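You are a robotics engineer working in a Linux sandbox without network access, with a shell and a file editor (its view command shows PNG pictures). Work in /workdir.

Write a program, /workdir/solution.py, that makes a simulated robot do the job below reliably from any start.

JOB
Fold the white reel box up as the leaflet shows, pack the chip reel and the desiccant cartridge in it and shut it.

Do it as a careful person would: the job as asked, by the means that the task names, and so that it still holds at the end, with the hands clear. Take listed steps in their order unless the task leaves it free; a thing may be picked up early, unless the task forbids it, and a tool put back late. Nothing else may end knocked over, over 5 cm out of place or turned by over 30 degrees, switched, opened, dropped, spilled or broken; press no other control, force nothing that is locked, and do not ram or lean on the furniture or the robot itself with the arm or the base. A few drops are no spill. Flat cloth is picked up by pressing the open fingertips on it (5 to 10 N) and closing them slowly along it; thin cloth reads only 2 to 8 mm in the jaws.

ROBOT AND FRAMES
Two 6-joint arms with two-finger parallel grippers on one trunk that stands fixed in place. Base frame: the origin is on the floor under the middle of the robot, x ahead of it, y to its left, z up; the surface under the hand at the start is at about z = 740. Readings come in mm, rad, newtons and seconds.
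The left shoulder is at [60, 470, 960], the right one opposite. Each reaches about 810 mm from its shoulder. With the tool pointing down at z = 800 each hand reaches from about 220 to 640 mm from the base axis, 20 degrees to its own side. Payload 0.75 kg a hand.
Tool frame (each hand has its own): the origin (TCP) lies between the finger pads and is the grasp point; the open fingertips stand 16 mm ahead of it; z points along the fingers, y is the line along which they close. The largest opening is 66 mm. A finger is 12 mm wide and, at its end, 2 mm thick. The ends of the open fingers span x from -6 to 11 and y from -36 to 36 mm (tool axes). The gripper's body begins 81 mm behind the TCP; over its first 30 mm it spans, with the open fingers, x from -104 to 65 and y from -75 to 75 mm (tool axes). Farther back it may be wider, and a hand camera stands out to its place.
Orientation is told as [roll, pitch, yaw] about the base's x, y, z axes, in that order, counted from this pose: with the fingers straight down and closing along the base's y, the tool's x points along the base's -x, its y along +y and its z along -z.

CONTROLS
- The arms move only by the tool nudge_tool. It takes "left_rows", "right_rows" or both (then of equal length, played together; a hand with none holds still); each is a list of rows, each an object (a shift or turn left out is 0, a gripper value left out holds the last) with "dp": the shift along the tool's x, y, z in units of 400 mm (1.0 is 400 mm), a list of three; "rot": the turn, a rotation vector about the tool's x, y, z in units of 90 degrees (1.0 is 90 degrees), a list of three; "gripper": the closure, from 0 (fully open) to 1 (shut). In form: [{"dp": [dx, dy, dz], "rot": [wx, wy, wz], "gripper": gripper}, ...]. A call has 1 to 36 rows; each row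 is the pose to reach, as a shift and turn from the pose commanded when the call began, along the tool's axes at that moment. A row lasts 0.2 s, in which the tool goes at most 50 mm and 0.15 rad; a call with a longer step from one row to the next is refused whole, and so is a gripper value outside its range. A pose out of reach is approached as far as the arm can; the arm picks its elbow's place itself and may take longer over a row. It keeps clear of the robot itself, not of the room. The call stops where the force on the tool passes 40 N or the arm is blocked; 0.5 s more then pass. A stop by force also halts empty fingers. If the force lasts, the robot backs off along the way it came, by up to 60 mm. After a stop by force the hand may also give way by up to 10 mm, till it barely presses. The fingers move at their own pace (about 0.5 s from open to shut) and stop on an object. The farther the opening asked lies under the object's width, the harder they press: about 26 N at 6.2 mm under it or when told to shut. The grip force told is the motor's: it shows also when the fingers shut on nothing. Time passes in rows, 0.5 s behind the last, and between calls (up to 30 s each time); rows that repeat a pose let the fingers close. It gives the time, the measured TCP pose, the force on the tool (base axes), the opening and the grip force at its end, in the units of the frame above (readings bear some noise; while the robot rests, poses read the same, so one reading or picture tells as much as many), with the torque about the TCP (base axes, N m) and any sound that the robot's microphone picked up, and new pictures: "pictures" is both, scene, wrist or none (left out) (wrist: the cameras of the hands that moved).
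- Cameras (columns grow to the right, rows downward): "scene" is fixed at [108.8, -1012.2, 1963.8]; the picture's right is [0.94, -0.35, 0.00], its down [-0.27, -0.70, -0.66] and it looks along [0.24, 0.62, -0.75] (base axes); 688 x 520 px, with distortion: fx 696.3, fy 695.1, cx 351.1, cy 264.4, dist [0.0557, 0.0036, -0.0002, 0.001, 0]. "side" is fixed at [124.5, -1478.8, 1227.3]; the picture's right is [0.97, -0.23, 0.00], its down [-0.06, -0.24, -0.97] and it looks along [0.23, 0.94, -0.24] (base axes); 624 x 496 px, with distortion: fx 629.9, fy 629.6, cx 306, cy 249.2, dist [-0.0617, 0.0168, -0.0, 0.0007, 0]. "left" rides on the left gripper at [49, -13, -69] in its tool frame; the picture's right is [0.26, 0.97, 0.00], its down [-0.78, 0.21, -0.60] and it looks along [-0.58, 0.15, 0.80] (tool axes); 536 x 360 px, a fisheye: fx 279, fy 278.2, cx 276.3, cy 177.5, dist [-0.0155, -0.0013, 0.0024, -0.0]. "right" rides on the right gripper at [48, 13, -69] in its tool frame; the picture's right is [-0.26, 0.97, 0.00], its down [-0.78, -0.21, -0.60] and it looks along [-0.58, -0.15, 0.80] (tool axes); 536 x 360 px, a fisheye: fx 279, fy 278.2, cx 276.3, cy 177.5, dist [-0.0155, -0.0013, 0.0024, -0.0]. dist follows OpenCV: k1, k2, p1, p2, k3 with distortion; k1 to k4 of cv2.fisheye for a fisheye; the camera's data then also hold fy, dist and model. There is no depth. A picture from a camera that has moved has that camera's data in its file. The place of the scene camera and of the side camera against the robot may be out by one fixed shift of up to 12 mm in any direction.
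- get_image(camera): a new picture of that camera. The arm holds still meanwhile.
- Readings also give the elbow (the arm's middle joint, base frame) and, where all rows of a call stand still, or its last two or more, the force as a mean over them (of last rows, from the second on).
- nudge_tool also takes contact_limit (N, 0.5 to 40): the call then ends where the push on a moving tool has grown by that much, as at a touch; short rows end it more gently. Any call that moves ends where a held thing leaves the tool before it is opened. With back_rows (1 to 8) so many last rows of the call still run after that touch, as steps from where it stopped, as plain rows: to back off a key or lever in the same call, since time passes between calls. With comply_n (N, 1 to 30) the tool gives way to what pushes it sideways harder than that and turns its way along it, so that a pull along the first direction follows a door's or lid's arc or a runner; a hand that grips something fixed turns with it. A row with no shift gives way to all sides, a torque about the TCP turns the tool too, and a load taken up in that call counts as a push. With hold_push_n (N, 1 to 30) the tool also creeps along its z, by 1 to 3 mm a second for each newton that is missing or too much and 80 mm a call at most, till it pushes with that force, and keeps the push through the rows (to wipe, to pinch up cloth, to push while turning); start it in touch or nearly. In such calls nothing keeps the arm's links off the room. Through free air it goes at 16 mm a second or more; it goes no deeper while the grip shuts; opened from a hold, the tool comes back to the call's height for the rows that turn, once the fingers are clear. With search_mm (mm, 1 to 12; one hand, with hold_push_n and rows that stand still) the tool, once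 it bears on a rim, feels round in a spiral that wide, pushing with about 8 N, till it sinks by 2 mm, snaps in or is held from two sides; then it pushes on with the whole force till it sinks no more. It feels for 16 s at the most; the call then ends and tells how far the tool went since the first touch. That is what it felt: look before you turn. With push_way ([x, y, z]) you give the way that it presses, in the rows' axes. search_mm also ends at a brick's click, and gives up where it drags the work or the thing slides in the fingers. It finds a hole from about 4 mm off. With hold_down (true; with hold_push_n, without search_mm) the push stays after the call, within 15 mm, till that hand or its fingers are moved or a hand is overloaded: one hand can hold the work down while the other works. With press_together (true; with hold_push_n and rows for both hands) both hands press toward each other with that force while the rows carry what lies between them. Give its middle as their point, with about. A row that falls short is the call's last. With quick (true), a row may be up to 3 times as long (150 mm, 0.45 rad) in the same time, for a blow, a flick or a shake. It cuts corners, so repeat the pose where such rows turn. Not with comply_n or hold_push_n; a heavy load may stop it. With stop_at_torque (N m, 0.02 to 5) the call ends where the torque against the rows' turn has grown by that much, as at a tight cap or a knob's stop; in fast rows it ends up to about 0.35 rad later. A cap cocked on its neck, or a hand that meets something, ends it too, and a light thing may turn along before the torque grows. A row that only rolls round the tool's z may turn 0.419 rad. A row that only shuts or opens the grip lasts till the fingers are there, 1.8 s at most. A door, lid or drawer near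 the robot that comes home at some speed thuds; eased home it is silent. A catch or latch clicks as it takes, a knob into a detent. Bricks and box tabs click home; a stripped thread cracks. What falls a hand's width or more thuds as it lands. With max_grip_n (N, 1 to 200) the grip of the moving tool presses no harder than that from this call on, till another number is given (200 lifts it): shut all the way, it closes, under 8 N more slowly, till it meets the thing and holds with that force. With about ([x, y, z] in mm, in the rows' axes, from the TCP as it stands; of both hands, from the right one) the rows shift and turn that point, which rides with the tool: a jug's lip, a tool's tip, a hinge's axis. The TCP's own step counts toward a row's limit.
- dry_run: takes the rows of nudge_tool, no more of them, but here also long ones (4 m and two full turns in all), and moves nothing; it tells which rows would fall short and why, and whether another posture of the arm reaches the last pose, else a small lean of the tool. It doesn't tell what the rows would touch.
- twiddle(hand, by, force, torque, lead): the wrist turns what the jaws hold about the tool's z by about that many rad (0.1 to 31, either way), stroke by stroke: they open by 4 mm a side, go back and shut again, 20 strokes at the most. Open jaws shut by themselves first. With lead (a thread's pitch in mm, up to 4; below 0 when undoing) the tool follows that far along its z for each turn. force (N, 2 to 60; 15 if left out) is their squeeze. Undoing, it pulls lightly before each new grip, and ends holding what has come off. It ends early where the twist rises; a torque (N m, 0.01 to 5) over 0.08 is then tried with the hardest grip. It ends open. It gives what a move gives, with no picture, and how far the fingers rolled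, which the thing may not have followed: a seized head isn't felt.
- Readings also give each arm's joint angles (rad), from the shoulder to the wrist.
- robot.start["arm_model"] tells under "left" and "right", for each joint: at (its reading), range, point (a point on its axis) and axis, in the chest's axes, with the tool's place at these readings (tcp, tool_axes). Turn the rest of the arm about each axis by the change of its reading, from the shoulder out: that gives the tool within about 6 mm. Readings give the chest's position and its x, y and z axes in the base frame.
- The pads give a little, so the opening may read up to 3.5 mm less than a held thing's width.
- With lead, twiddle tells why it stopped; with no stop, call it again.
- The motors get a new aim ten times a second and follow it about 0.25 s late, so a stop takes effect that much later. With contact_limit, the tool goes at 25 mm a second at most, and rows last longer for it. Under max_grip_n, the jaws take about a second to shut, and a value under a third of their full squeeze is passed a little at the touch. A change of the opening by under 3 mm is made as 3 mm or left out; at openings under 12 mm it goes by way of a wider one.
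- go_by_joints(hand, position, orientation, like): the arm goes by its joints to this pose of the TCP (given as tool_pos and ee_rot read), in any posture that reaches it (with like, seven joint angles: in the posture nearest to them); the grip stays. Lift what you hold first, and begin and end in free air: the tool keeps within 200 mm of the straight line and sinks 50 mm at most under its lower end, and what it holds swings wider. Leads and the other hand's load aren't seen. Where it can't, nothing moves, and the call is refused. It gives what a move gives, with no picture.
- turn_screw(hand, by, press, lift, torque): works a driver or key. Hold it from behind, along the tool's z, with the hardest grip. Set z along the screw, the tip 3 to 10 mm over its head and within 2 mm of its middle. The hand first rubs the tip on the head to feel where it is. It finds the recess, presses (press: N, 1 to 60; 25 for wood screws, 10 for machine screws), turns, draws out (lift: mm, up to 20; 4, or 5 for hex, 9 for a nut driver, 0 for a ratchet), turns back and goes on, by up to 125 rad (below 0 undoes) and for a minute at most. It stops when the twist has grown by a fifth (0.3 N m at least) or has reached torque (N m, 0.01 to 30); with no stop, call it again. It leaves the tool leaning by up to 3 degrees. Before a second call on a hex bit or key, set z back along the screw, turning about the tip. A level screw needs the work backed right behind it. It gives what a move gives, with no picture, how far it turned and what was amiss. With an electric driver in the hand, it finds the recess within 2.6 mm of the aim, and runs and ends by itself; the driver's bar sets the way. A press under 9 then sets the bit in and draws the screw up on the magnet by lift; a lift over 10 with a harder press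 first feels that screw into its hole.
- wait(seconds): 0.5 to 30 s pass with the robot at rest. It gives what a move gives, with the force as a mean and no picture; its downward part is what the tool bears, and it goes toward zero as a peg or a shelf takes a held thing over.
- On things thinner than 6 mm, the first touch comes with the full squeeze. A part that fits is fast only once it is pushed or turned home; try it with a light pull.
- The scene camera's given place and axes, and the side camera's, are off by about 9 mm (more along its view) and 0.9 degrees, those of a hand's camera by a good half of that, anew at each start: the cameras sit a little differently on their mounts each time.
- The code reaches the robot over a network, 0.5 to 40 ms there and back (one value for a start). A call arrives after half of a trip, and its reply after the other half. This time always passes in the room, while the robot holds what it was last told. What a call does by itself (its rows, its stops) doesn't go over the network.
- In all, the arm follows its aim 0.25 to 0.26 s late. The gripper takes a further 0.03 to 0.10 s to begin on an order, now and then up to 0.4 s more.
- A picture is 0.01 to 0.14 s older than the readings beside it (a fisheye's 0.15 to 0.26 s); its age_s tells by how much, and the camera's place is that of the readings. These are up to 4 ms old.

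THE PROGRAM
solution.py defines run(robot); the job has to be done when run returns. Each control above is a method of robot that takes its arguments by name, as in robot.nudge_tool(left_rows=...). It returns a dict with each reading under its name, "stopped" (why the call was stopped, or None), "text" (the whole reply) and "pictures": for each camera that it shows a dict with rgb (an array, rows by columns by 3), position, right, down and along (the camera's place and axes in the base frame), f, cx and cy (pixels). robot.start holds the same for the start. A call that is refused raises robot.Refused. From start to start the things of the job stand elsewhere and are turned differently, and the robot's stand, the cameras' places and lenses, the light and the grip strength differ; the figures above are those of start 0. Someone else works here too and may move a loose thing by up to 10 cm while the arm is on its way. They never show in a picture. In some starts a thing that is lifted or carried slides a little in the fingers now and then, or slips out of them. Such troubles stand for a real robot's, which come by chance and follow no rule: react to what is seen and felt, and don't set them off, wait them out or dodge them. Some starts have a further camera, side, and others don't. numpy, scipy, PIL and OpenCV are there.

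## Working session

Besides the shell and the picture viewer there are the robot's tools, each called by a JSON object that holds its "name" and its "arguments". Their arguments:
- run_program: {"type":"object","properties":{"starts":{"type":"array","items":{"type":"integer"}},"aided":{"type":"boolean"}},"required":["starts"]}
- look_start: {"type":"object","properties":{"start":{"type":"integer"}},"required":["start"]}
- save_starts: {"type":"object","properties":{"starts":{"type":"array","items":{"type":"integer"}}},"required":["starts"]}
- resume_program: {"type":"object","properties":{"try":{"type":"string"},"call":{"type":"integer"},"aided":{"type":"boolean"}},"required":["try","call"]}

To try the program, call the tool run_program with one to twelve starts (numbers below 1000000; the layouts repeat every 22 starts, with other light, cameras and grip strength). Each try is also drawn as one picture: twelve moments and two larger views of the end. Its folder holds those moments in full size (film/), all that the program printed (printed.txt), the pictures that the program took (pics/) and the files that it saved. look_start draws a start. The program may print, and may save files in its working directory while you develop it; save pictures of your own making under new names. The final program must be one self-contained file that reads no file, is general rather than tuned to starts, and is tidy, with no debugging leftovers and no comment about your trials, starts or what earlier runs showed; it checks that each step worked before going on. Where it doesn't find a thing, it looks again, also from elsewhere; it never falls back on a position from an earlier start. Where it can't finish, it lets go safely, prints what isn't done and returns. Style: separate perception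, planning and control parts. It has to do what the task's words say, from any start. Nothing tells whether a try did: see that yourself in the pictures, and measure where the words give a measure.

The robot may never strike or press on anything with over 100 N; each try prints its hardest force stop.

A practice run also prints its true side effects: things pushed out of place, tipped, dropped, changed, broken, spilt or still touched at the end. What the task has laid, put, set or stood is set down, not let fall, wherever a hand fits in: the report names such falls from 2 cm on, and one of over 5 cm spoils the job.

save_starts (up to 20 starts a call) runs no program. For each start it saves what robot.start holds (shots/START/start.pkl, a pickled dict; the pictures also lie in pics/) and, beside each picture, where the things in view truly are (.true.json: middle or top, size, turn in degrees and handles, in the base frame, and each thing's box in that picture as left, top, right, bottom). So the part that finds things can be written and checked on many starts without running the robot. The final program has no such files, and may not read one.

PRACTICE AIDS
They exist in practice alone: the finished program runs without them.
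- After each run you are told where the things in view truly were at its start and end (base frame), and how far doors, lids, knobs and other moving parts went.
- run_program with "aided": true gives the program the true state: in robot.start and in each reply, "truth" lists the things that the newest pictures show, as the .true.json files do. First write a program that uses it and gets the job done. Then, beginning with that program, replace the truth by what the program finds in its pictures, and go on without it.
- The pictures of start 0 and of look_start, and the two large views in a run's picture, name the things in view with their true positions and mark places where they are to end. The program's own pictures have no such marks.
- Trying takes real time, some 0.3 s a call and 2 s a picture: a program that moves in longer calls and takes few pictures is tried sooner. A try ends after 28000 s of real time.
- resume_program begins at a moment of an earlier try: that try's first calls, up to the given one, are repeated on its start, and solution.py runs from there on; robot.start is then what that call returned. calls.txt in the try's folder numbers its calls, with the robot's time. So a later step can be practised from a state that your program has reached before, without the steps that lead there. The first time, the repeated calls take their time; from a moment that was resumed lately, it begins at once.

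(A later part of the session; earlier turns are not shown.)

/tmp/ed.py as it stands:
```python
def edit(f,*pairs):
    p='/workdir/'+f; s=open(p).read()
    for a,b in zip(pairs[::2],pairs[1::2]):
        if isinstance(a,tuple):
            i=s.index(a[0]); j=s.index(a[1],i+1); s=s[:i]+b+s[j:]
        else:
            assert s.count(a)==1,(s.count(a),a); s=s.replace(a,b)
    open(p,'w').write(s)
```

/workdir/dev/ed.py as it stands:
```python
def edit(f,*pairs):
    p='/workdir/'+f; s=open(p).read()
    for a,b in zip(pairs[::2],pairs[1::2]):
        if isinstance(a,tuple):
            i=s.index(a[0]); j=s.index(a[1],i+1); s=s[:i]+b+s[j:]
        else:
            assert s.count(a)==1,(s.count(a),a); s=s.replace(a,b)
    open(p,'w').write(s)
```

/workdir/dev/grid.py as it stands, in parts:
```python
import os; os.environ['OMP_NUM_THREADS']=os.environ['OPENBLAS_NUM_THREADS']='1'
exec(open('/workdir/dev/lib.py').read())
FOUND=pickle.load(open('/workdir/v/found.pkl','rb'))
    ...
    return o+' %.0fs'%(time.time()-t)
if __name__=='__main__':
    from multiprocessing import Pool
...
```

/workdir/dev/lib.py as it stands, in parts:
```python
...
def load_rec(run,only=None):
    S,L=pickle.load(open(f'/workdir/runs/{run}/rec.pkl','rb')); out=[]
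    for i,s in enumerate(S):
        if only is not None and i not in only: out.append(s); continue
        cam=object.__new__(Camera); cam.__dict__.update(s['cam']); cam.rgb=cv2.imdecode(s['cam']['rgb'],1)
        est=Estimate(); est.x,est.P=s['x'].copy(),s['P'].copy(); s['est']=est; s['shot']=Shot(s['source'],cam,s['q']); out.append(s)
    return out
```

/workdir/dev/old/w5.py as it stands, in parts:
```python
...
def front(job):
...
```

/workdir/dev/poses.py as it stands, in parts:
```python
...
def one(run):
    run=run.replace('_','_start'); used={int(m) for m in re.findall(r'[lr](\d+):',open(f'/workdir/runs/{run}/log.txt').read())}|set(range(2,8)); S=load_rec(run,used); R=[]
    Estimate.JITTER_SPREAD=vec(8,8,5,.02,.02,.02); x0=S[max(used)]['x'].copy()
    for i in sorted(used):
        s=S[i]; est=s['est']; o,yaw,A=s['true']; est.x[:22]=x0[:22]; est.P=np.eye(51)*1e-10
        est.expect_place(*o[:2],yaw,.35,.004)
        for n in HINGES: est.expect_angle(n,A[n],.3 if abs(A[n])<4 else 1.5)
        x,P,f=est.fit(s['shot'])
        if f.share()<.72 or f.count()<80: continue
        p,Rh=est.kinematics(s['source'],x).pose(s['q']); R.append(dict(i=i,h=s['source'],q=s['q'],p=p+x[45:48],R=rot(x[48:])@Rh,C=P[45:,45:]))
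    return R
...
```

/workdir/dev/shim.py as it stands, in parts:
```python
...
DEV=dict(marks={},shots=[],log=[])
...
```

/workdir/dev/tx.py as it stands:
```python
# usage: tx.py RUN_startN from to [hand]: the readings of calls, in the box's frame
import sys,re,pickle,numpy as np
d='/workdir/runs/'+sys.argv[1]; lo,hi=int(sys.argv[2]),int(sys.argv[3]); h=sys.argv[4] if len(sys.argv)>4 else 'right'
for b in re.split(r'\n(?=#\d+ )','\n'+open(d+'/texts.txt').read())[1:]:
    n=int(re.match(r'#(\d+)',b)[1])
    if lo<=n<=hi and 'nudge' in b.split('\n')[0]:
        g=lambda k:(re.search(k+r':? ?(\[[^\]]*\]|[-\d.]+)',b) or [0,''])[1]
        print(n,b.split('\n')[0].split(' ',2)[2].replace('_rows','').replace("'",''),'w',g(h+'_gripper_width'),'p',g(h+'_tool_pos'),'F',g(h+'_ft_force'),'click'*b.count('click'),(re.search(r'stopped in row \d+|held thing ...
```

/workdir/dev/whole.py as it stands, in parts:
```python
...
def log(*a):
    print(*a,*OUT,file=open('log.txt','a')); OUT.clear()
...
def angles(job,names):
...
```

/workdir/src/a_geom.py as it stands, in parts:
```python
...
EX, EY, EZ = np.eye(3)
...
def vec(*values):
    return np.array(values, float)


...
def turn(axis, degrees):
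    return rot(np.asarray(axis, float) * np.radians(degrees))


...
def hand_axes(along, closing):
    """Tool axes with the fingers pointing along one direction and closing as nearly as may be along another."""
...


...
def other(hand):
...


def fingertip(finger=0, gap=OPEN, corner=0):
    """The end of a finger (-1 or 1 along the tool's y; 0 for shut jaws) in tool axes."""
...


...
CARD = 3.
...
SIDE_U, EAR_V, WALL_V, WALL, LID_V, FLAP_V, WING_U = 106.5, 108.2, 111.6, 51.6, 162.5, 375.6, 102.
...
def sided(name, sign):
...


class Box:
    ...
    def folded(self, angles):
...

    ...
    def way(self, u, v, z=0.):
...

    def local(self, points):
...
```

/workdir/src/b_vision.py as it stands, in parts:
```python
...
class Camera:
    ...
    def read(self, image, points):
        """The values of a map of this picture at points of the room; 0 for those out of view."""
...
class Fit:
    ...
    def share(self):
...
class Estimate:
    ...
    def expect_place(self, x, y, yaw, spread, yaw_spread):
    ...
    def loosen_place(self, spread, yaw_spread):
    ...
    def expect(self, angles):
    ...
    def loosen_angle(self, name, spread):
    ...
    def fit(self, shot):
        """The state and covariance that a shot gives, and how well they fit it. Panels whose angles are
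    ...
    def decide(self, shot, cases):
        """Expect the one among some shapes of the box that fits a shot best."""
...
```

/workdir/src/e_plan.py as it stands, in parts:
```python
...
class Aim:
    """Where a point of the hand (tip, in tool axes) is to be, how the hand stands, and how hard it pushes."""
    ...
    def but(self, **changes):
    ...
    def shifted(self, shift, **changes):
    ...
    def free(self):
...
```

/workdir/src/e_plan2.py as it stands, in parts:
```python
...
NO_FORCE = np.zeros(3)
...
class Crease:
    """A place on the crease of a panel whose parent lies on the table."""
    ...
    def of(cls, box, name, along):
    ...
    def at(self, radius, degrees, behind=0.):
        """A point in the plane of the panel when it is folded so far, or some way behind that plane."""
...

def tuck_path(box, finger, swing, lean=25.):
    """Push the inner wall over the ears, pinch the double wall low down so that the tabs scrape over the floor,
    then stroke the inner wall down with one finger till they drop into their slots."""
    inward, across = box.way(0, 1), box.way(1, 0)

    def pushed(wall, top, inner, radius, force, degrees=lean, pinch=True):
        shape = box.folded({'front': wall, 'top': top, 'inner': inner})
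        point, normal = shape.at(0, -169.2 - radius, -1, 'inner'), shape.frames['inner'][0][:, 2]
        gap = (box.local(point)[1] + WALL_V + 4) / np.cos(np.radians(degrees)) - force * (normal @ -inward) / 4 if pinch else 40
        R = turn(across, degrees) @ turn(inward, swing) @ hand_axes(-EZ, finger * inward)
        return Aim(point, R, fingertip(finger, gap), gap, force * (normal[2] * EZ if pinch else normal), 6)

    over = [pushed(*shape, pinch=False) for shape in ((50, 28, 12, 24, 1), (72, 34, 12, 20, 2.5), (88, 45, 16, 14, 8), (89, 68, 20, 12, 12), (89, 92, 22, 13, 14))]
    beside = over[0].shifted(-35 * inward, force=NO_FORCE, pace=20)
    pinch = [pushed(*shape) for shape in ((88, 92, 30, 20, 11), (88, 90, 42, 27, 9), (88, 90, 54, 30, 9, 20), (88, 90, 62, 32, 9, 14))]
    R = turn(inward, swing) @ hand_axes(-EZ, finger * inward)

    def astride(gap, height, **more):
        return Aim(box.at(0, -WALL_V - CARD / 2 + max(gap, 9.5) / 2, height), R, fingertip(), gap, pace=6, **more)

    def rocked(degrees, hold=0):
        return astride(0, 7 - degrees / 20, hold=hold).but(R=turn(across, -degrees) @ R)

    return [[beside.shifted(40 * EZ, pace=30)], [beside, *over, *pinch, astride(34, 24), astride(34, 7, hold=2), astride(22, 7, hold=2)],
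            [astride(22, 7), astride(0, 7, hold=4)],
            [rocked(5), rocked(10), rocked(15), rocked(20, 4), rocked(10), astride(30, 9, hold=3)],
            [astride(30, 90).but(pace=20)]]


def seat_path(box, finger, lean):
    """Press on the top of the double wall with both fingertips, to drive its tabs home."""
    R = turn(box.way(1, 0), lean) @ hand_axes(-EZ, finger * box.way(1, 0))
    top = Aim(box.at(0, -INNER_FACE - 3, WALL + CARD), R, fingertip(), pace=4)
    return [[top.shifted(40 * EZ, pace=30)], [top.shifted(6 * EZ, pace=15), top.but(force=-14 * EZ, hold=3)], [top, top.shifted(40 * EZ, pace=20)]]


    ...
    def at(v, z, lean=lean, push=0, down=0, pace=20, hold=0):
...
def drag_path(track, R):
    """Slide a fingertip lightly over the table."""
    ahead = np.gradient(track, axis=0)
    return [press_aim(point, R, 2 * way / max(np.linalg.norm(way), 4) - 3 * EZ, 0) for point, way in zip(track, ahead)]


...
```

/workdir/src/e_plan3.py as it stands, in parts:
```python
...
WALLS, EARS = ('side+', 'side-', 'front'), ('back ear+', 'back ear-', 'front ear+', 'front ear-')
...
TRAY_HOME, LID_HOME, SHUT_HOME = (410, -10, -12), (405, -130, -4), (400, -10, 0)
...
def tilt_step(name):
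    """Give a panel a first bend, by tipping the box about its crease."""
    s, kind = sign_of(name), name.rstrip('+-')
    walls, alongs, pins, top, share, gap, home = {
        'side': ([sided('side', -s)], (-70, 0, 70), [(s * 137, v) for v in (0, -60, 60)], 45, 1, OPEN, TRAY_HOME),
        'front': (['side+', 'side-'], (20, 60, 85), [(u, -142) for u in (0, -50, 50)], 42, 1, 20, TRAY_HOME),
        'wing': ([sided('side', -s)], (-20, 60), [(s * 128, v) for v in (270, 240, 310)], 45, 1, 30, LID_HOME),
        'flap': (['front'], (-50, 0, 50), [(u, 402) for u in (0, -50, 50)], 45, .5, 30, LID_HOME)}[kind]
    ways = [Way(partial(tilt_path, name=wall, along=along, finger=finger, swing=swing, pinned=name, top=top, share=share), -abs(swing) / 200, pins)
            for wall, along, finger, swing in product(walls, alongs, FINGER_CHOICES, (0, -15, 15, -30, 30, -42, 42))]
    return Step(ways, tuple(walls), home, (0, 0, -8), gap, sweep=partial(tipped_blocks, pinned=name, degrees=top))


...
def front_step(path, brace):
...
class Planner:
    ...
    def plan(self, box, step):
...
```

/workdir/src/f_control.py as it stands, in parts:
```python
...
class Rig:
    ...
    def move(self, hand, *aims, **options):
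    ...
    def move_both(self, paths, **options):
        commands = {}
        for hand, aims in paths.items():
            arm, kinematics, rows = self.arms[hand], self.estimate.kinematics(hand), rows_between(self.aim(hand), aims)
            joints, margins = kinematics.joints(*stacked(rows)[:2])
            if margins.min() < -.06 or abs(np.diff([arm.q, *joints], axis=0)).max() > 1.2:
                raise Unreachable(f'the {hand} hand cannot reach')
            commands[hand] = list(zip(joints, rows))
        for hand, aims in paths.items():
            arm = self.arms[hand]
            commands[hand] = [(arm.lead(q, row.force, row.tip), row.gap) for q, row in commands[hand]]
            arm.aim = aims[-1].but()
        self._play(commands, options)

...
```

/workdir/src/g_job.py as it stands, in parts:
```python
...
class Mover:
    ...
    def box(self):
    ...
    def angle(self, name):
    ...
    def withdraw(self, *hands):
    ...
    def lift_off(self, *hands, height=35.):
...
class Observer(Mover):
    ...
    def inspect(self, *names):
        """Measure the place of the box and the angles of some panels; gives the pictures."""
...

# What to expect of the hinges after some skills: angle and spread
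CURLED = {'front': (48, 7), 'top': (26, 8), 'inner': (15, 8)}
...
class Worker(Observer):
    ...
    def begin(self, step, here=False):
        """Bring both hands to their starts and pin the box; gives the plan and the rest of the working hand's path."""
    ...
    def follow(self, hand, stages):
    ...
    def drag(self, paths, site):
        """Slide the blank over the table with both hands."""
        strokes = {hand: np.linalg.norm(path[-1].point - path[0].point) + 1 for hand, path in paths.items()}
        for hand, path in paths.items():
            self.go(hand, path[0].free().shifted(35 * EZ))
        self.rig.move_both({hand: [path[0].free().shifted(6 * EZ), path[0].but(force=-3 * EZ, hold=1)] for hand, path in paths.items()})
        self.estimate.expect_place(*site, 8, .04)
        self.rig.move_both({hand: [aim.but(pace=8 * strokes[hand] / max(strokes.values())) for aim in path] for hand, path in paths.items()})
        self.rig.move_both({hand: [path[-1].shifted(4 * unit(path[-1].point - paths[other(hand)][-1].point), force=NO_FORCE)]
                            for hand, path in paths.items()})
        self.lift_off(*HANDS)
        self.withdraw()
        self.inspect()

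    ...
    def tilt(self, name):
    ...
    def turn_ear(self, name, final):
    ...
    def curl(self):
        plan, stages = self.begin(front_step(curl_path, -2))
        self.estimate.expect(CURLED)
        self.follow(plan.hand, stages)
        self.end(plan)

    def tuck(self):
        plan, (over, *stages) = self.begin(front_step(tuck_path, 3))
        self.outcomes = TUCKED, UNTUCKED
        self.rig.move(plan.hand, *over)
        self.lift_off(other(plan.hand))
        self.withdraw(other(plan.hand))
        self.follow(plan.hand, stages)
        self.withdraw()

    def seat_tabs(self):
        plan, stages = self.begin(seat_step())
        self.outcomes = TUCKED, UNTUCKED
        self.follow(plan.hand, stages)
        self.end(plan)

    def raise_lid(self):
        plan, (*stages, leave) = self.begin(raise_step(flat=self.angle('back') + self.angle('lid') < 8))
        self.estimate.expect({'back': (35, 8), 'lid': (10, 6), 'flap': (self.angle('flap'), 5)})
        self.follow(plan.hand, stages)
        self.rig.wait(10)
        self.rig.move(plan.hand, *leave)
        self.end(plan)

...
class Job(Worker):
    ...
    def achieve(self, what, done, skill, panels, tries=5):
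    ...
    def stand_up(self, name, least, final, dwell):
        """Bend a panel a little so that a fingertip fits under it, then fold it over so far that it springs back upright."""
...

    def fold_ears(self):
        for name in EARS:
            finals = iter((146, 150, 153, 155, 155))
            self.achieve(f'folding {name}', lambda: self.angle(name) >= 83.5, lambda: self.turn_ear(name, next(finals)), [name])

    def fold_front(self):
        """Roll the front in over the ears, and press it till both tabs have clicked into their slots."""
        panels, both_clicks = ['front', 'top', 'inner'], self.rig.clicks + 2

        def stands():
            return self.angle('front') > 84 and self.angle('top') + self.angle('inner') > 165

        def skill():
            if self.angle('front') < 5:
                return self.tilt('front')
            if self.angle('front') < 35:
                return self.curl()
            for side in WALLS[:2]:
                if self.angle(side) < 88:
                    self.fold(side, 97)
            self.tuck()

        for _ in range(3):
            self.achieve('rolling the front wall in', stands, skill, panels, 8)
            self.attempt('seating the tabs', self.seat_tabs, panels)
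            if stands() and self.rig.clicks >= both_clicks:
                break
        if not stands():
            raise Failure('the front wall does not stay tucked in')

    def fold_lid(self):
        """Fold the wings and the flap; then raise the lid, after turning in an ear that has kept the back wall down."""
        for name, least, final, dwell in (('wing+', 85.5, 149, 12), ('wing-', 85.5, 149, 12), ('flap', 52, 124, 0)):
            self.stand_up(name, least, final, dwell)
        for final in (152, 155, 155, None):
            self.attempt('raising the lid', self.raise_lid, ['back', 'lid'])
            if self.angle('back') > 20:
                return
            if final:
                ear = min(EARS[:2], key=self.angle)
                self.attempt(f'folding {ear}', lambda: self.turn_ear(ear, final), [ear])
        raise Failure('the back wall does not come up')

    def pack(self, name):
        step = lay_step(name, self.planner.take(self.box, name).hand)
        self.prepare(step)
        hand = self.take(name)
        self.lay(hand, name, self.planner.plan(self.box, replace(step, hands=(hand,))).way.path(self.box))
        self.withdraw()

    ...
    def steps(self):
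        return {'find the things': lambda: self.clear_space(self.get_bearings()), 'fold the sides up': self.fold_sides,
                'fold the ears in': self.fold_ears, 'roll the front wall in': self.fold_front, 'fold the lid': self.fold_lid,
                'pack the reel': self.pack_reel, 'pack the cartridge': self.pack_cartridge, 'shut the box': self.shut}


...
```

```bash
cd /workdir && cat > /tmp/e.py <<'EOF'
exec(open('/workdir/dev/ed.py').read())
edit('src/e_plan2.py',
('def tuck_path','def seat_path'),'''def tuck_path(box, finger, swing, again):
    """Bring the inner wall over the ears: by pushing on it, or, if it has been bent over before, by standing the front wall up.
    Pinch the double wall low down, so that the tabs scrape over the floor, and rock the hand, which draws them into their slots."""
    inward, crease = box.way(0, 1), Crease.of(box, 'front', 0)

    def hand(lean):
        return turn(box.way(1, 0), lean) @ turn(inward, swing) @ hand_axes(-EZ, finger * inward)

    def pushed(wall, top, inner, radius, force, pace=6, lean=25, pinch=True):
        shape = box.folded({'front': wall, 'top': top, 'inner': inner})
        point, normal = shape.at(0, -169.2 - radius, -1, 'inner'), shape.frames['inner'][0][:, 2]
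        gap = (box.local(point)[1] + WALL_V + 4) / np.cos(np.radians(lean)) - force * (normal @ -inward) / 4 if pinch else 40
        return Aim(point, hand(lean), fingertip(finger, gap), gap, force * (normal[2] * EZ if pinch else normal), pace)

    def propped(wall, force):
        return Aim(crease.at(43, wall, CARD / 2), hand(42), fingertip(-finger, 46), 46, force * crease.normal(wall), 6)

    def astride(gap, height, lean=0, hold=0):
        return Aim(box.at(0, -WALL_V - CARD / 2 + max(gap, 9.5) / 2, height), hand(lean), fingertip(), gap, pace=6, hold=hold)

    over = [propped(40, 0), propped(55, 1), propped(72, 3), propped(88, 5)] if again else \\
        [pushed(*shape, pinch=False) for shape in ((50, 28, 12, 24, 1), (72, 34, 12, 20, 2.5), (88, 45, 16, 14, 8, 4),
                                                   (89, 68, 20, 12, 11, 1.2), (89, 92, 22, 13, 12, 1.2))] + [pushed(88, 92, 30, 20, 10, 3)]
    down = [pushed(88, 90, 42, 27, 9), pushed(88, 90, 54, 30, 9, lean=20), pushed(88, 90, 62, 32, 9, lean=14)]
    beside = over[0].shifted(-35 * inward, force=NO_FORCE, pace=20)
    return [[beside.shifted(40 * EZ, pace=30)], [beside, *over], [*down, astride(34, 24), astride(34, 7, hold=2), astride(22, 7, hold=2)],
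            [astride(22, 7), astride(0, 7, hold=4), *(astride(0, 6.5, lean) for lean in (-4, -8, -12, -16, -16, -16, -8, 0))],
            [astride(30, 9, hold=3), astride(30, 90).but(pace=20)]]


''',
"2 * way / max(np.linalg.norm(way), 4) - 3 * EZ","2 * way / max(np.linalg.norm(way), 4) - EZ")
edit('src/e_plan3.py',"(20, 60, 85), [(u, -142)","(20, 60), [(u, -142)","(0, -15, 15, -30, 30, -42, 42))]","(0, -15, 15, -30, 30))]")
edit('src/g_job.py',
('# What to expect of the hinges','AJAR ='),'''# What to expect of the hinges after some skills: angle and spread.
TUCKED = {'front': (89.5, 1), 'top': (85, 1.5), 'inner': (94, 1.5), 'front ear+': (89.6, .5), 'front ear-': (89.6, .5), 'side+': (89.7, 1), 'side-': (89.7, 1)}
UNTUCKED = [{'front': (front, 3), 'top': (top, 3), 'inner': (inner, 3)} for front, top, inner in
            ((9, 0, 0), (15, 5, 2), (25, 8, 2), (36, 12, 2), (47, 29, 2), (49, 42, 2), (50, 50, 25), (51, 53, 62), (42, 55, 50))]
''',
('        self.rig.move_both({hand: [path[0].free().shifted(6 * EZ), path[0].but(force=-3','        self.rig.move_both({hand: [path[-1].shifted(4'),
'''        self.rig.move_both({hand: [path[0].free().shifted(6 * EZ), path[0].but(force=-EZ, hold=1)] for hand, path in paths.items()})
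        self.estimate.expect_place(*site, 10, .04)
        for i in range(1, len(paths['left'])):
            self.rig.move_both({hand: [path[i].but(pace=6 * strokes[hand] / max(strokes.values()))] for hand, path in paths.items()}, hold_push_n=1)
''',
"        self.estimate.expect(CURLED)\n","        self.outcomes = UNTUCKED\n",
('    def tuck(self)','    def seat_tabs'),'''    def tuck(self):
        plan, (over, down, *rest) = self.begin(front_step(partial(tuck_path, again=self.angle('inner') > 18), 3))
        self.outcomes = TUCKED, *UNTUCKED
        self.follow(plan.hand, (over, down))
        self.lift_off(other(plan.hand))
        self.withdraw(other(plan.hand))
        self.estimate.loosen_place(3, .015)
        self.follow(plan.hand, rest)
        self.withdraw()

''',
'''        self.outcomes = TUCKED, UNTUCKED
''','''        self.outcomes = TUCKED, *UNTUCKED
''')
edit('src/f_control.py',"            arm.aim = aims[-1].but()\n","            arm.aim, arm.adrift = aims[-1].but(), arm.adrift or 'hold_push_n' in options\n")
EOF
python3 /tmp/e.py; cat > dev/t2.py <<'EOF'
def trial(robot,job):
    DEV['job']=job; exec(DO)
EOF
echo "DO='job.estimate.expect(UNTUCKED[4]); job.tuck(); job.inspect(\"front\",\"top\",\"inner\")'" > dev/do.py; dev/mk "free whole do t2" 091_start1 333
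cat > dev/cls.py <<'EOF'
# offline test of the choice among front shapes
import os; os.environ['OMP_NUM_THREADS']=os.environ['OPENBLAS_NUM_THREADS']='1'
exec(open('/workdir/dev/lib.py').read())
from multiprocessing import Pool
def one(run):
    run=run.replace('_','_start'); t=open(f'/workdir/runs/{run}/log.txt').read()
    used=[int(m) for m in re.findall(r'(?:curl|tuck|seat_tabs) .*\n +=> front.*? [lr](\d+):',t)][:5]; S=load_rec(run,set(used)); o=[]
    for i in used:
        s=S[i]; est=s['est']; org,yaw,A=s['true']; est.decide(s['shot'],(TUCKED,*UNTUCKED)); x,P,f=est.fit(s['shot']); b=est.box(x)
        e=vec(*(b.angles[n] for n in('front','top','inner'))); tr=vec(*(A[n] for n in('front','top','inner')))
        o.append('%d:%.2f'%(i,f.share())+('' if abs(e[0]-tr[0])<4 and abs(e.sum()-tr.sum())<8 else '%s/%s'%(e.round().astype(int),tr.round().astype(int))))
    return run+' '+' '.join(o)
if __name__=='__main__':
    for o in Pool(2).imap(one,sys.argv[1:]): print(o)
EOF
time python3 dev/cls.py 091_0 091_1 091_5 091_6 091_7 091_21 085_0 085_1 085_2 085_12 085_4 085_21
```

```text
call 333
091_start0 51:0.88 59:0.90 67:0.86 75:0.88 81:0.85
091_start1 50:0.81 58:0.86[47 51 61]/[49 42  2] 64:0.93 66:0.92
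091_start5 51:0.85 59:0.87[46 55 50]/[49 41  2] 65:0.89 71:0.93 77:0.89
091_start6 52:0.90 60:0.91 66:0.84 74:0.83[ 6 -2 -1]/[40 55 49] 80:0.88
091_start7 55:0.83 63:0.77 67:0.81 69:0.91
091_start21 57:0.91 67:0.88[48 50 62]/[52 55 63] 71:0.93 75:0.83[36 50 45]/[22 56 52] 81:0.78[46 29  2]/[22 49 46]
085_start0 58:0.90 66:0.92
085_start1 55:0.82 65:0.89 73:0.86[47 54 51]/[52 32 72]
085_start2 62:0.92 70:0.90 78:0.94 86:0.91 98:0.84
085_start12 56:0.91 66:0.91[45 36  9]/[50 30  5] 74:0.96
085_start4 63:0.89 71:0.92
085_start21 54:0.84[47 52 62]/[48 37  2] 62:0.93
real	0m42.074s
user	1m21.998s
sys	0m0.451s
```

{"name": "resume_program", "arguments": {"try": "091_start1", "call": 333, "aided": true}}

```text
start 1: the program ran to its end; ended at 857 s after 21 calls; force stops 0; side effects: none; picture: runs/096_start1/film.png
truly, at the start (base frame, mm): white reel box middle [397.0, -148.0, 741.0], turned 12.0 degrees; chip reel middle [391.0, -429.0, 835.0], turned 30.0 degrees; white reel box inside top [396.0, -146.0, 743.0], turned 12.0 degrees; desiccant cartridge middle [569.0, 283.0, 748.0], turned -124.0 degrees; white reel box back wall middle [368.0, -14.0, 741.0], turned to -0.0 degrees (shut 90.0, open 0.0); white reel box lid middle [341.0, 115.0, 741.0], turned to 0.0 degrees (shut 90.0, open 0.0); white reel box left back ear middle [239.0, -42.0, 741.0], turned to 0.0 degrees (shut 90.0, open 0.0); white reel box left lid wing middle [220.0, 93.0, 741.0], turned to 0.0 degrees (shut 90.0, open 0.0); white reel box right back ear middle [497.0, 13.0, 741.0], turned to 0.0 degrees (shut 90.0, open 0.0); reel holder middle [390.0, -430.0, 761.0], turned -60.0 degrees; white reel box right lid wing middle [460.0, 144.0, 741.0], turned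 to 0.0 degrees (shut 90.0, open 0.0); white reel box inner wall middle [437.0, -338.0, 741.0], turned to 0.0 degrees (shut 90.0, open 0.0); white reel box wall top middle [431.0, -311.0, 741.0], turned to -0.0 degrees (shut 90.0, open 0.0); white reel box front wall middle [425.0, -282.0, 741.0], turned to -0.0 degrees (shut 90.0, open 0.0); white reel box left side middle [267.0, -176.0, 741.0], turned to 0.0 degrees (shut 90.0, open 0.0); white reel box left front ear middle [296.0, -310.0, 741.0], turned to 0.0 degrees (shut 90.0, open 0.0)
truly, at the end (base frame, mm): white reel box middle [430.0, -6.0, 742.0], turned -11.0 degrees; chip reel middle [391.0, -429.0, 835.0], turned 30.0 degrees; white reel box inside top [430.0, -5.0, 743.0], turned -11.0 degrees; desiccant cartridge middle [576.0, 550.0, 748.0], turned 1.0 degrees; reel holder middle [390.0, -430.0, 761.0], turned -60.0 degrees; white reel box left lid wing middle [359.0, 284.0, 742.0], turned to 1.2 degrees (shut 90.0, open 0.0); white reel box lid flap middle [502.0, 384.0, 742.0], turned to 0.1 degrees (shut 90.0, open 0.0); white reel box lid middle [479.0, 258.0, 741.0], turned to 0.0 degrees (shut 90.0, open 0.0); white reel box wall top middle [410.0, -113.0, 793.0], turned to 79.7 degrees (shut 90.0, open 0.0); white reel box left back ear middle [372.0, 126.0, 767.0], turned to 67.0 degrees (shut 90.0, open 0.0); white reel box front wall middle [409.0, -116.0, 767.0], turned to 89.5 degrees (shut 90.0, open 0.0); white reel box inner wall middle [411.0, -109.0, 769.0], turned to 99.4 degrees (shut 90.0, open 0.0); white reel box right front ear middle [485.0, -127.0, 766.0], turned to 89.6 degrees (shut 90.0, open 0.0); white reel box left front ear middle [334.0, -99.0, 767.0], turned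 to 89.6 degrees (shut 90.0, open 0.0); white reel box right lid wing middle [600.0, 239.0, 742.0], turned to 1.3 degrees (shut 90.0, open 0.0); white reel box back wall middle [455.0, 129.0, 742.0], turned to -0.0 degrees (shut 90.0, open 0.0)
truly, parts that move: white reel box back wall turns from 90 (shut) to 0 (open) degrees: -0 at the start, -3.6 to 11.4 on the way, -0 at the end; white reel box lid turns from 90 (shut) to 0 (open) degrees: 0 at the start, -2.2 to 4.1 on the way, 0 at the end; white reel box left back ear turns from 90 (shut) to 0 (open) degrees: 0 at the start, -26.9 to 140.5 on the way, 67 at the end; white reel box left lid wing turns from 90 (shut) to 0 (open) degrees: 0 at the start, 0 to 3.4 on the way, 1.2 at the end; white reel box right back ear turns from 90 (shut) to 0 (open) degrees: 0 at the start, -68.5 to 143.8 on the way, 84.5 at the end; white reel box right lid wing turns from 90 (shut) to 0 (open) degrees: 0 at the start, 0 to 3.2 on the way, 1.3 at the end; white reel box inner wall turns from 90 (shut) to 0 (open) degrees: 0 at the start, 0 to 100.7 on the way, 99.4 at the end; white reel box wall top turns from 90 (shut) to 0 (open) degrees: -0 at the start, -0 to 97.9 on the way, 79.7 at the end
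```

```bash
cd /workdir && cat > /tmp/e.py <<'EOF'
exec(open('/workdir/dev/ed.py').read())
edit('src/g_job.py',
('# What to expect of the hinges','AJAR ='),'''def front_shapes(*shapes):
    return [{'front': (front, 3), 'top': (top, 3), 'inner': (inner, 3)} for front, top, inner in shapes]


# What to expect of the hinges after some skills: angle and spread.
CURLED = front_shapes((9, 0, 0), (15, 5, 2), (25, 8, 2), (36, 12, 2), (47, 29, 2), (49, 42, 2))
BENT_OVER = front_shapes((49, 42, 2), (50, 50, 25), (51, 53, 62), (42, 55, 50))
TUCKED = {'front': (89.5, 1), 'top': (85, 1.5), 'inner': (94, 1.5), 'front ear+': (89.6, .5), 'front ear-': (89.6, .5), 'side+': (89.7, 1), 'side-': (89.7, 1)}
''',
"self.outcomes = UNTUCKED\n","self.outcomes = CURLED\n",
('    def tuck(self)','        self.lift_off(other(plan.hand))\n        self.withdraw(other'),'''    def tuck(self):
        again = self.angle('inner') > 35
        plan, (over, down, *rest) = self.begin(front_step(partial(tuck_path, again=again), 3))
        self.outcomes = BENT_OVER[2:] if again else CURLED[-2:]
        self.rig.move(plan.hand, *over)
        self.outcomes = TUCKED, *BENT_OVER
        self.rig.move(plan.hand, *down)
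''',
"self.outcomes = TUCKED, *UNTUCKED\n","self.outcomes = TUCKED, *BENT_OVER[2:]\n")
EOF
python3 /tmp/e.py; echo "DO='job.estimate.expect(BENT_OVER[2]); job.tuck(); job.inspect(\"front\",\"top\",\"inner\")'" > dev/do.py; dev/mk "free whole do t2" 091_start6 392
```

```text
call 392
```

{"name": "resume_program", "arguments": {"try": "091_start6", "call": 392, "aided": true}}

```text
start 6: the program ran to its end; ended at 998 s after 23 calls; force stops 0; side effects: none; picture: runs/097_start6/film.png
truly, at the start (base frame, mm): white reel box middle [459.0, -12.0, 741.0], turned -5.0 degrees; chip reel middle [393.0, -392.0, 835.0], turned -12.0 degrees; white reel box inside top [459.0, -11.0, 743.0], turned -5.0 degrees; desiccant cartridge middle [471.0, 480.0, 748.0], turned 122.0 degrees; white reel box left back ear middle [341.0, 136.0, 741.0], turned to 0.0 degrees (shut 90.0, open 0.0); white reel box left lid wing middle [363.0, 271.0, 741.0], turned to 0.0 degrees (shut 90.0, open 0.0); white reel box back wall middle [472.0, 124.0, 741.0], turned to -0.0 degrees (shut 90.0, open 0.0); white reel box lid middle [485.0, 256.0, 741.0], turned to 0.0 degrees (shut 90.0, open 0.0); white reel box left side middle [327.0, 0.0, 741.0], turned to 0.0 degrees (shut 90.0, open 0.0); white reel box left front ear middle [315.0, -137.0, 741.0], turned to 0.0 degrees (shut 90.0, open 0.0); white reel box front wall middle [446.0, -149.0, 741.0], turned to -0.0 degrees (shut 90.0, open 0.0); white reel box wall top middle [443.0, -178.0, 741.0], turned to -0.0 degrees (shut 90.0, open 0.0); white reel box inner wall middle [441.0, -206.0, 741.0], turned to 0.0 degrees (shut 90.0, open 0.0); white reel box lid flap middle [497.0, 383.0, 741.0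], turned to 0.0 degrees (shut 90.0, open 0.0); white reel box right back ear middle [603.0, 111.0, 741.0], turned to 0.0 degrees (shut 90.0, open 0.0); white reel box right lid wing middle [607.0, 247.0, 741.0], turned to 0.0 degrees (shut 90.0, open 0.0)
truly, at the end (base frame, mm): white reel box middle [426.0, -15.0, 742.0], turned -13.0 degrees; chip reel middle [393.0, -392.0, 835.0], turned -12.0 degrees; white reel box inside top [426.0, -14.0, 743.0], turned -13.0 degrees; desiccant cartridge middle [471.0, 480.0, 748.0], turned 122.0 degrees; reel holder middle [392.0, -392.0, 761.0], turned -102.0 degrees; white reel box left lid wing middle [367.0, 277.0, 742.0], turned to 1.2 degrees (shut 90.0, open 0.0); white reel box lid flap middle [513.0, 372.0, 742.0], turned to 0.0 degrees (shut 90.0, open 0.0); white reel box lid middle [485.0, 247.0, 741.0], turned to 0.0 degrees (shut 90.0, open 0.0); white reel box wall top middle [402.0, -121.0, 793.0], turned to 79.0 degrees (shut 90.0, open 0.0); white reel box front wall middle [402.0, -125.0, 767.0], turned to 89.6 degrees (shut 90.0, open 0.0); white reel box right front ear middle [477.0, -138.0, 766.0], turned to 89.6 degrees (shut 90.0, open 0.0); white reel box inner wall middle [403.0, -118.0, 769.0], turned to 100.1 degrees (shut 90.0, open 0.0); white reel box left back ear middle [374.0, 112.0, 768.0], turned to 79.7 degrees (shut 90.0, open 0.0); white reel box left front ear middle [326.0, -104.0, 768.0], turned to 89.6 degrees (shut 90.0, open 0.0); white reel box right lid wing middle [605.0, 224.0, 742.0], turned to 1.2 degrees (shut 90.0, open 0.0); white reel box back wall middle [456.0, 118.0, 741.0], turned to -0.0 degrees (shut 90.0, open 0.0)
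truly, parts that move: white reel box left back ear turns from 90 (shut) to 0 (open) degrees: 0 at the start, -9.8 to 141 on the way, 79.7 at the end; white reel box left lid wing turns from 90 (shut) to 0 (open) degrees: 0 at the start, 0 to 2.2 on the way, 1.2 at the end; white reel box back wall turns from 90 (shut) to 0 (open) degrees: -0 at the start, -3.6 to 9.8 on the way, -0 at the end; white reel box lid turns from 90 (shut) to 0 (open) degrees: 0 at the start, -2.2 to 2.8 on the way, 0 at the end; white reel box left side turns from 90 (shut) to 0 (open) degrees: 0 at the start, 0 to 139.3 on the way, 88.8 at the end; white reel box left front ear turns from 90 (shut) to 0 (open) degrees: 0 at the start, -9.8 to 145.8 on the way, 89.6 at the end; white reel box front wall turns from 90 (shut) to 0 (open) degrees: -0 at the start, -0 to 91.3 on the way, 89.6 at the end; white reel box wall top turns from 90 (shut) to 0 (open) degrees: -0 at the start, -0 to 97.4 on the way, 79 at the end
```

```bash
cd /workdir && python3 dev/lg.py '09[67]_*'; python3 dev/tx.py 097_start6 400 410;  cat > dev/t1.py <<'EOF'
SLOW=('raise_path',); SHOW=('back','lid','back ear+','back ear-')
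def trial(robot,job):
    DEV['job']=job; job.raise_lid()
EOF
dev/mk "free whole slow t1" 091_start7 583
```

```text
===== 096_start1
#333 tuck {0.36 r f1s0} <c> <c> => 89/89 85/79 94/99 OFF bE- 83/67
===== 097_start6
#392 tuck {0.56 r f1s12} <c> <c> => 90/89 85/79 94/100
401 {right: 2} w 45.9 p [387.3, -185.5, 830.2] F [-8.5, -2.5, 2.4]  
402 {right: 15} w 46.5 p [405.8, -118.9, 809.9] F [-12.4, -12.3, 7.6]  
403 {right: 20} w 20.1 p [410.7, -118.7, 761.1] F [-4.0, -4.0, 0.4]  stopped in row 20
406 {right: 1} w 23.4 p [410.5, -118.2, 760.7] F [7.2, 7.4, -5.5]  
407 {left: 4} w 15.2 p [410.3, -118.6, 761.9] F [8.1, 6.7, -4.7]  
408 {left: 14} w 20.5 p [410.5, -118.7, 762.0] F [9.6, 7.8, -5.1]  
409 {right: 17} w 8.2 p [408.6, -125.0, 759.6] F [10.9, 10.7, -5.0] clickclick 
410 {right: 10} w 30.4 p [412.3, -115.5, 844.1] F [0.1, 0.4, -5.0]  
call 583
```

{"name": "resume_program", "arguments": {"try": "091_start7", "call": 583, "aided": true}}

```text
start 7: the program ran to its end; ended at 1534 s after 59 calls; force stops 0; side effects: none; picture: runs/098_start7/film.png
truly, at the start (base frame, mm): white reel box middle [426.0, -142.0, 741.0], turned -9.0 degrees; chip reel middle [424.0, -453.0, 835.0], turned -19.0 degrees; white reel box inside top [426.0, -140.0, 743.0], turned -9.0 degrees; desiccant cartridge middle [624.0, 326.0, 748.0], turned -29.0 degrees; white reel box front wall middle [405.0, -277.0, 741.0], turned to -0.0 degrees (shut 90.0, open 0.0); white reel box wall top middle [401.0, -306.0, 741.0], turned to -0.0 degrees (shut 90.0, open 0.0); white reel box inner wall middle [396.0, -334.0, 741.0], turned to 0.0 degrees (shut 90.0, open 0.0); white reel box left back ear middle [316.0, 14.0, 741.0], turned to 0.0 degrees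 (shut 90.0, open 0.0); white reel box back wall middle [447.0, -6.0, 741.0], turned to -0.0 degrees (shut 90.0, open 0.0); white reel box left lid wing middle [347.0, 147.0, 741.0], turned to 0.0 degrees (shut 90.0, open 0.0); white reel box right front ear middle [535.0, -298.0, 741.0], turned to 0.0 degrees (shut 90.0, open 0.0); white reel box left front ear middle [275.0, -257.0, 741.0], turned to 0.0 degrees (shut 90.0, open 0.0); reel holder middle [422.0, -453.0, 761.0], turned -109.0 degrees; white reel box lid middle [467.0, 124.0, 741.0], turned to 0.0 degrees (shut 90.0, open 0.0); white reel box left side middle [295.0, -122.0, 741.0], turned to 0.0 degrees (shut 90.0, open 0.0); white reel box right side middle [557.0, -162.0, 741.0], turned to 0.0 degrees (shut 90.0, open 0.0)
truly, at the end (base frame, mm): white reel box middle [405.0, -139.0, 742.0], turned -3.0 degrees; chip reel middle [424.0, -453.0, 835.0], turned -19.0 degrees; white reel box inside top [405.0, -138.0, 743.0], turned -3.0 degrees; desiccant cartridge middle [574.0, 520.0, 748.0], turned 1.0 degrees; white reel box lid flap middle [424.0, 218.0, 857.0], turned to 52.0 degrees (shut 90.0, open 0.0); white reel box wall top middle [399.0, -248.0, 793.0], turned to 86.2 degrees (shut 90.0, open 0.0); white reel box front wall middle [399.0, -251.0, 767.0], turned to 89.5 degrees (shut 90.0, open 0.0); white reel box inner wall middle [399.0, -244.0, 768.0], turned to 93.0 degrees (shut 90.0, open 0.0); reel holder middle [422.0, -453.0, 761.0], turned -109.0 degrees; white reel box left front ear middle [321.0, -243.0, 768.0], turned to 89.6 degrees (shut 90.0, open 0.0); white reel box left lid wing middle [316.0, 118.0, 809.0], turned to 90.0 degrees (shut 90.0, open 0.0); white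 reel box lid middle [419.0, 118.0, 789.0], turned to 26.5 degrees (shut 90.0, open 0.0); white reel box right lid wing middle [521.0, 107.0, 809.0], turned to 88.9 degrees (shut 90.0, open 0.0); white reel box left side middle [298.0, -134.0, 767.0], turned to 89.0 degrees (shut 90.0, open 0.0); white reel box right side middle [511.0, -145.0, 767.0], turned to 91.1 degrees (shut 90.0, open 0.0)
truly, parts that move: white reel box front wall turns from 90 (shut) to 0 (open) degrees: -0 at the start, -0 to 90.8 on the way, 89.5 at the end; white reel box wall top turns from 90 (shut) to 0 (open) degrees: -0 at the start, -0.1 to 97.2 on the way, 86.2 at the end; white reel box inner wall turns from 90 (shut) to 0 (open) degrees: 0 at the start, 0 to 109.6 on the way, 93 at the end; white reel box left back ear turns from 90 (shut) to 0 (open) degrees: 0 at the start, -12.1 to 148.2 on the way, 87.4 at the end; white reel box back wall turns from 90 (shut) to 0 (open) degrees: -0 at the start, -3.6 to 10.9 on the way, -0 at the end; white reel box left lid wing turns from 90 (shut) to 0 (open) degrees: 0 at the start, 0 to 150.9 on the way, 90 at the end; white reel box right front ear turns from 90 (shut) to 0 (open) degrees: 0 at the start, -70.7 to 144.8 on the way, 89.6 at the end; white reel box left front ear turns from 90 (shut) to 0 (open) degrees: 0 at the start, -12.1 to 145.5 on the way, 89.6 at the end
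<lambda>:2632 < raise_lid:2352 < <lambda>:2632 < trial:2717 <run_path>.Done
```

```bash
cd /workdir && dev/pk
```

```text
0 0 29 85 87 at [398 6] lag [1 -1 0] w0 F [-4 1 4] [3 1 15] c2
1 0 29 85 87 at [364 2] lag [0 -1 1] w0 F [-6 3 6] [2 -0 14] c2
2 0 29 85 87 at [357 18] lag [-1 1 -2] w0 F [7 -1 -7] [1 -0 16] c2
3 0 29 85 87 at [344 63] lag [-0 1 -1] w0 F [6 -2 -7] [2 0 15] c2
4 0 42 85 87 at [310 129] lag [0 1 -0] w0 F [-0 0 -6] [2 0 15] c2
5 2 65 85 87 at [246 194] lag [0 2 -1] w0 F [0 0 -5] [1 0 15] c2
6 4 82 85 87 at [166 230] lag [1 2 1] w0 F [-6 6 1] [2 0 15] c2
7 6 94 85 87 at [80 233] lag [1 -0 1] w0 F [-6 8 2] [0 1 15] c2
8 6 96 85 87 at [38 221] lag [1 -0 1] w0 F [-6 9 1] [1 1 16] c2
0 3 72 85 87 at [104 235] lag [-2 -1 1] w0 F [8 -8 -2] [2 1 16] c2
1 0 45 85 87 at [220 208] lag [-1 0 2] w0 F [8 -5 -4] [2 -0 16] c2
2 0 22 85 87 at [316 120] lag [0 0 2] w0 F [1 -1 3] [2 -1 16] c2
3 0 26 85 87 at [386 166] lag [0 0 1] w0 F [2 -0 -5] [2 -0 17] c2
end -0 26 85 87 at [507 319] lag [-0 -1 1] w66 F [1 -1 -4] [1 0 -4] c2
```

```bash
cd /workdir && sed -n '/^def tipped_blocks/,/^def lid_blocks/p' src/e_plan.py; cat > /tmp/e.py <<'EOF'
exec(open('/workdir/dev/ed.py').read())
edit('src/e_plan3.py',"        'wing': ([sided('side', -s)], (-20, 60)","        'back': (['side+', 'side-'], (-20, -60), [(u, 142) for u in (0, -50, 50)], 42, 1, 20, TRAY_HOME),\n        'wing': ([sided('side', -s)], (-20, 60)")
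edit('src/g_job.py',
('    def fold_ears(self)','    def fold_front(self)'),'''    def fold_ears(self, names=EARS, least=83.5):
        for name in names:
            finals = iter((147, 151, 153, 155, 155))
            self.achieve(f'folding {name}', lambda: self.angle(name) >= least, lambda: self.turn_ear(name, next(finals)), [name])

''',
('    def fold_lid(self)','    def pack(self'),'''    def fold_lid(self):
        for name, least, final, dwell in (('wing+', 85.5, 149, 12), ('wing-', 85.5, 149, 12), ('flap', 52, 124, 0)):
            self.stand_up(name, least, final, dwell)

    def fold_back(self):
        """An ear that has sprung out keeps the back wall down; if the lid has bent instead, that wall needs a first bend of its own."""
        def skill():
            for ear in EARS[:2]:
                self.estimate.loosen_angle(ear, 7)
                self.inspect(ear)
            self.fold_ears(EARS[:2], 82.5)
            if self.angle('lid') > 15:
                self.tilt('back')
                self.inspect('back', 'lid')
            self.raise_lid()

        self.achieve('raising the back wall', lambda: self.angle('back') > 20, skill, ['back', 'lid'], 4)

''',
"""'fold the lid': self.fold_lid,
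                'pack the reel'""","""'fold the wings and the flap': self.fold_lid,
                'raise the back wall': self.fold_back, 'pack the reel'""",
"""'pack the cartridge': self.pack_cartridge, 'shut""","""'pack the cartridge': self.pack_cartridge,
                'shut""",
"""        self.estimate.expect({'back': (35, 8), 'lid': (10, 6), 'flap': (self.angle('flap'), 5)})
""","""        self.estimate.loosen_angle('flap', 5)
        self.outcomes = RAISED
""",
"AJAR = ","RAISED = [{'back': (back, 3), 'lid': (lid, 3)} for back, lid in ((2, 0), (1, 28), (35, 9), (35, 20), (35, 30), (18, 30), (45, 12))]\nAJAR = ")
EOF
python3 /tmp/e.py; echo "DO='job.estimate.expect(RAISED[1]); job.fold_back()'" > dev/do.py; dev/mk "free whole do t2" 091_start7 583
```

```text
def tipped_blocks(box, pinned, degrees):
    """The panels that rise when the box is tipped about the crease of a pinned one, all along their way."""
    axis, centre = box.hinges[pinned]
    rising = [block for block, stays in zip(panel_blocks(box), CARRIES[:, HINGES.index(pinned)]) if not stays]
    return [Block(centre + R @ (block.centre - centre), R @ block.R, block.half)
            for R in (turn(axis, -angle) for angle in np.linspace(8, degrees, 4)) for block in rising]


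def lid_blocks(box, *shapes):
call 583
```

{"name": "resume_program", "arguments": {"try": "091_start7", "call": 583, "aided": true}}

```text
start 7: the program ran to its end; ended at 2067 s after 224 calls; force stops 0; side effects: none; picture: runs/099_start7/film.png
truly, at the start (base frame, mm): white reel box middle [426.0, -142.0, 741.0], turned -9.0 degrees; chip reel middle [424.0, -453.0, 835.0], turned -19.0 degrees; white reel box inside top [426.0, -140.0, 743.0], turned -9.0 degrees; desiccant cartridge middle [624.0, 326.0, 748.0], turned -29.0 degrees; white reel box front wall middle [405.0, -277.0, 741.0], turned to -0.0 degrees (shut 90.0, open 0.0); white reel box wall top middle [401.0, -306.0, 741.0], turned to -0.0 degrees (shut 90.0, open 0.0); white reel box inner wall middle [396.0, -334.0, 741.0], turned to 0.0 degrees (shut 90.0, open 0.0); white reel box left back ear middle [316.0, 14.0, 741.0], turned to 0.0 degrees (shut 90.0, open 0.0); white reel box back wall middle [447.0, -6.0, 741.0], turned to -0.0 degrees (shut 90.0, open 0.0); white reel box left lid wing middle [347.0, 147.0, 741.0], turned to 0.0 degrees (shut 90.0, open 0.0); white reel box right front ear middle [535.0, -298.0, 741.0], turned to 0.0 degrees (shut 90.0, open 0.0); white reel box left front ear middle [275.0, -257.0, 741.0], turned to 0.0 degrees (shut 90.0, open 0.0); reel holder middle [422.0, -453.0, 761.0], turned -109.0 degrees; white reel box lid middle [467.0, 124.0, 741.0], turned to 0.0 degrees (shut 90.0, open 0.0); white reel box left side middle [295.0, -122.0, 741.0], turned to 0.0 degrees (shut 90.0, open 0.0); white reel box right side middle [557.0, -162.0, 741.0], turned to 0.0 degrees (shut 90.0, open 0.0)
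truly, at the end (base frame, mm): white reel box middle [405.0, -138.0, 741.0], turned -3.0 degrees; chip reel middle [424.0, -453.0, 835.0], turned -19.0 degrees; white reel box inside top [405.0, -136.0, 743.0], turned -3.0 degrees; desiccant cartridge middle [574.0, 520.0, 748.0], turned 1.0 degrees; white reel box lid flap middle [423.0, 214.0, 862.0], turned to 61.6 degrees (shut 90.0, open 0.0); white reel box wall top middle [400.0, -247.0, 793.0], turned to 86.1 degrees (shut 90.0, open 0.0); white reel box front wall middle [399.0, -250.0, 767.0], turned to 89.5 degrees (shut 90.0, open 0.0); reel holder middle [422.0, -453.0, 761.0], turned -109.0 degrees; white reel box left lid wing middle [316.0, 118.0, 811.0], turned to 89.6 degrees (shut 90.0, open 0.0); white reel box lid middle [418.0, 119.0, 792.0], turned to 26.3 degrees (shut 90.0, open 0.0); white reel box right lid wing middle [520.0, 108.0, 811.0], turned to 88.9 degrees (shut 90.0, open 0.0); white reel box left side middle [299.0, -133.0, 767.0], turned to 90.4 degrees (shut 90.0, open 0.0); white reel box right side middle [512.0, -143.0, 767.0], turned to 89.6 degrees (shut 90.0, open 0.0)
truly, parts that move: white reel box front wall turns from 90 (shut) to 0 (open) degrees: -0 at the start, -0 to 89.5 on the way, 89.5 at the end; white reel box wall top turns from 90 (shut) to 0 (open) degrees: -0 at the start, -0 to 86.2 on the way, 86.1 at the end; white reel box inner wall turns from 90 (shut) to 0 (open) degrees: 0 at the start, 0 to 93 on the way, 93 at the end; white reel box left back ear turns from 90 (shut) to 0 (open) degrees: 0 at the start, 0 to 90.2 on the way, 88.4 at the end; white reel box back wall turns from 90 (shut) to 0 (open) degrees: -0 at the start, -0 to 42.7 on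 the way, 1.1 at the end; white reel box left lid wing turns from 90 (shut) to 0 (open) degrees: 0 at the start, 0 to 90 on the way, 89.6 at the end; white reel box right front ear turns from 90 (shut) to 0 (open) degrees: 0 at the start, 0 to 89.6 on the way, 89.6 at the end; white reel box left front ear turns from 90 (shut) to 0 (open) degrees: 0 at the start, 0 to 89.6 on the way, 89.6 at the end
achieve:2442 < fold_back:2516 < <module>:1 < trial:2707 <run_path>.Failure: raising the back wall did not work
```

```bash
cd /workdir && python3 dev/lg.py '099_*' 0 9999 all
```

```text
===== 099_start7
 => bE+=86/84? r0:0.76 => bE-=89/87? l1:0.94
#591 tilt back r2:0.72 r3:X {0.51 r a-60f-1s0} => 6/5? lid=30/31 l4:0.89 => l5:X r6:0.91
#609 raise_lid l7:X l8:X {0.35 l a-40f1s0} => back=1/1? lid=28/27 l9:0.91 => bE+=87/85? r10:0.79 => bE-=90/88? l11:0.92
#647 tilt back r12:0.72 r13:X {0.50 r a-60f-1s0} => 7/5? lid=29/30 l14:0.93 => l15:X r16:0.88
#665 raise_lid l17:X l18:X {0.35 l a-40f1s0} => back=1/0? lid=28/27 l19:0.90 => bE+=87/85? r20:0.88 => bE-=90/88? l21:0.94
#703 tilt back r22:0.67 r23:X {0.49 r a-60f-1s0} => 10/7? lid=30/32 l24:0.92 => l25:X r26:0.87
#721 raise_lid l27:X l28:X {0.35 l a-40f1s0} => back=1/0? lid=26/26 l29:0.88 => bE+=87/85? r30:0.87 => bE-=90/88? l31:0.93
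#759 tilt back r32:0.67 r33:X {0.49 r a-60f-1s0} => 7/5? lid=27/29 l34:0.94 => l35:X r36:0.90
#777 raise_lid l37:X l38:X {0.35 l a-40f1s0} => back=1/1? lid=27/26 l39:0.92
```

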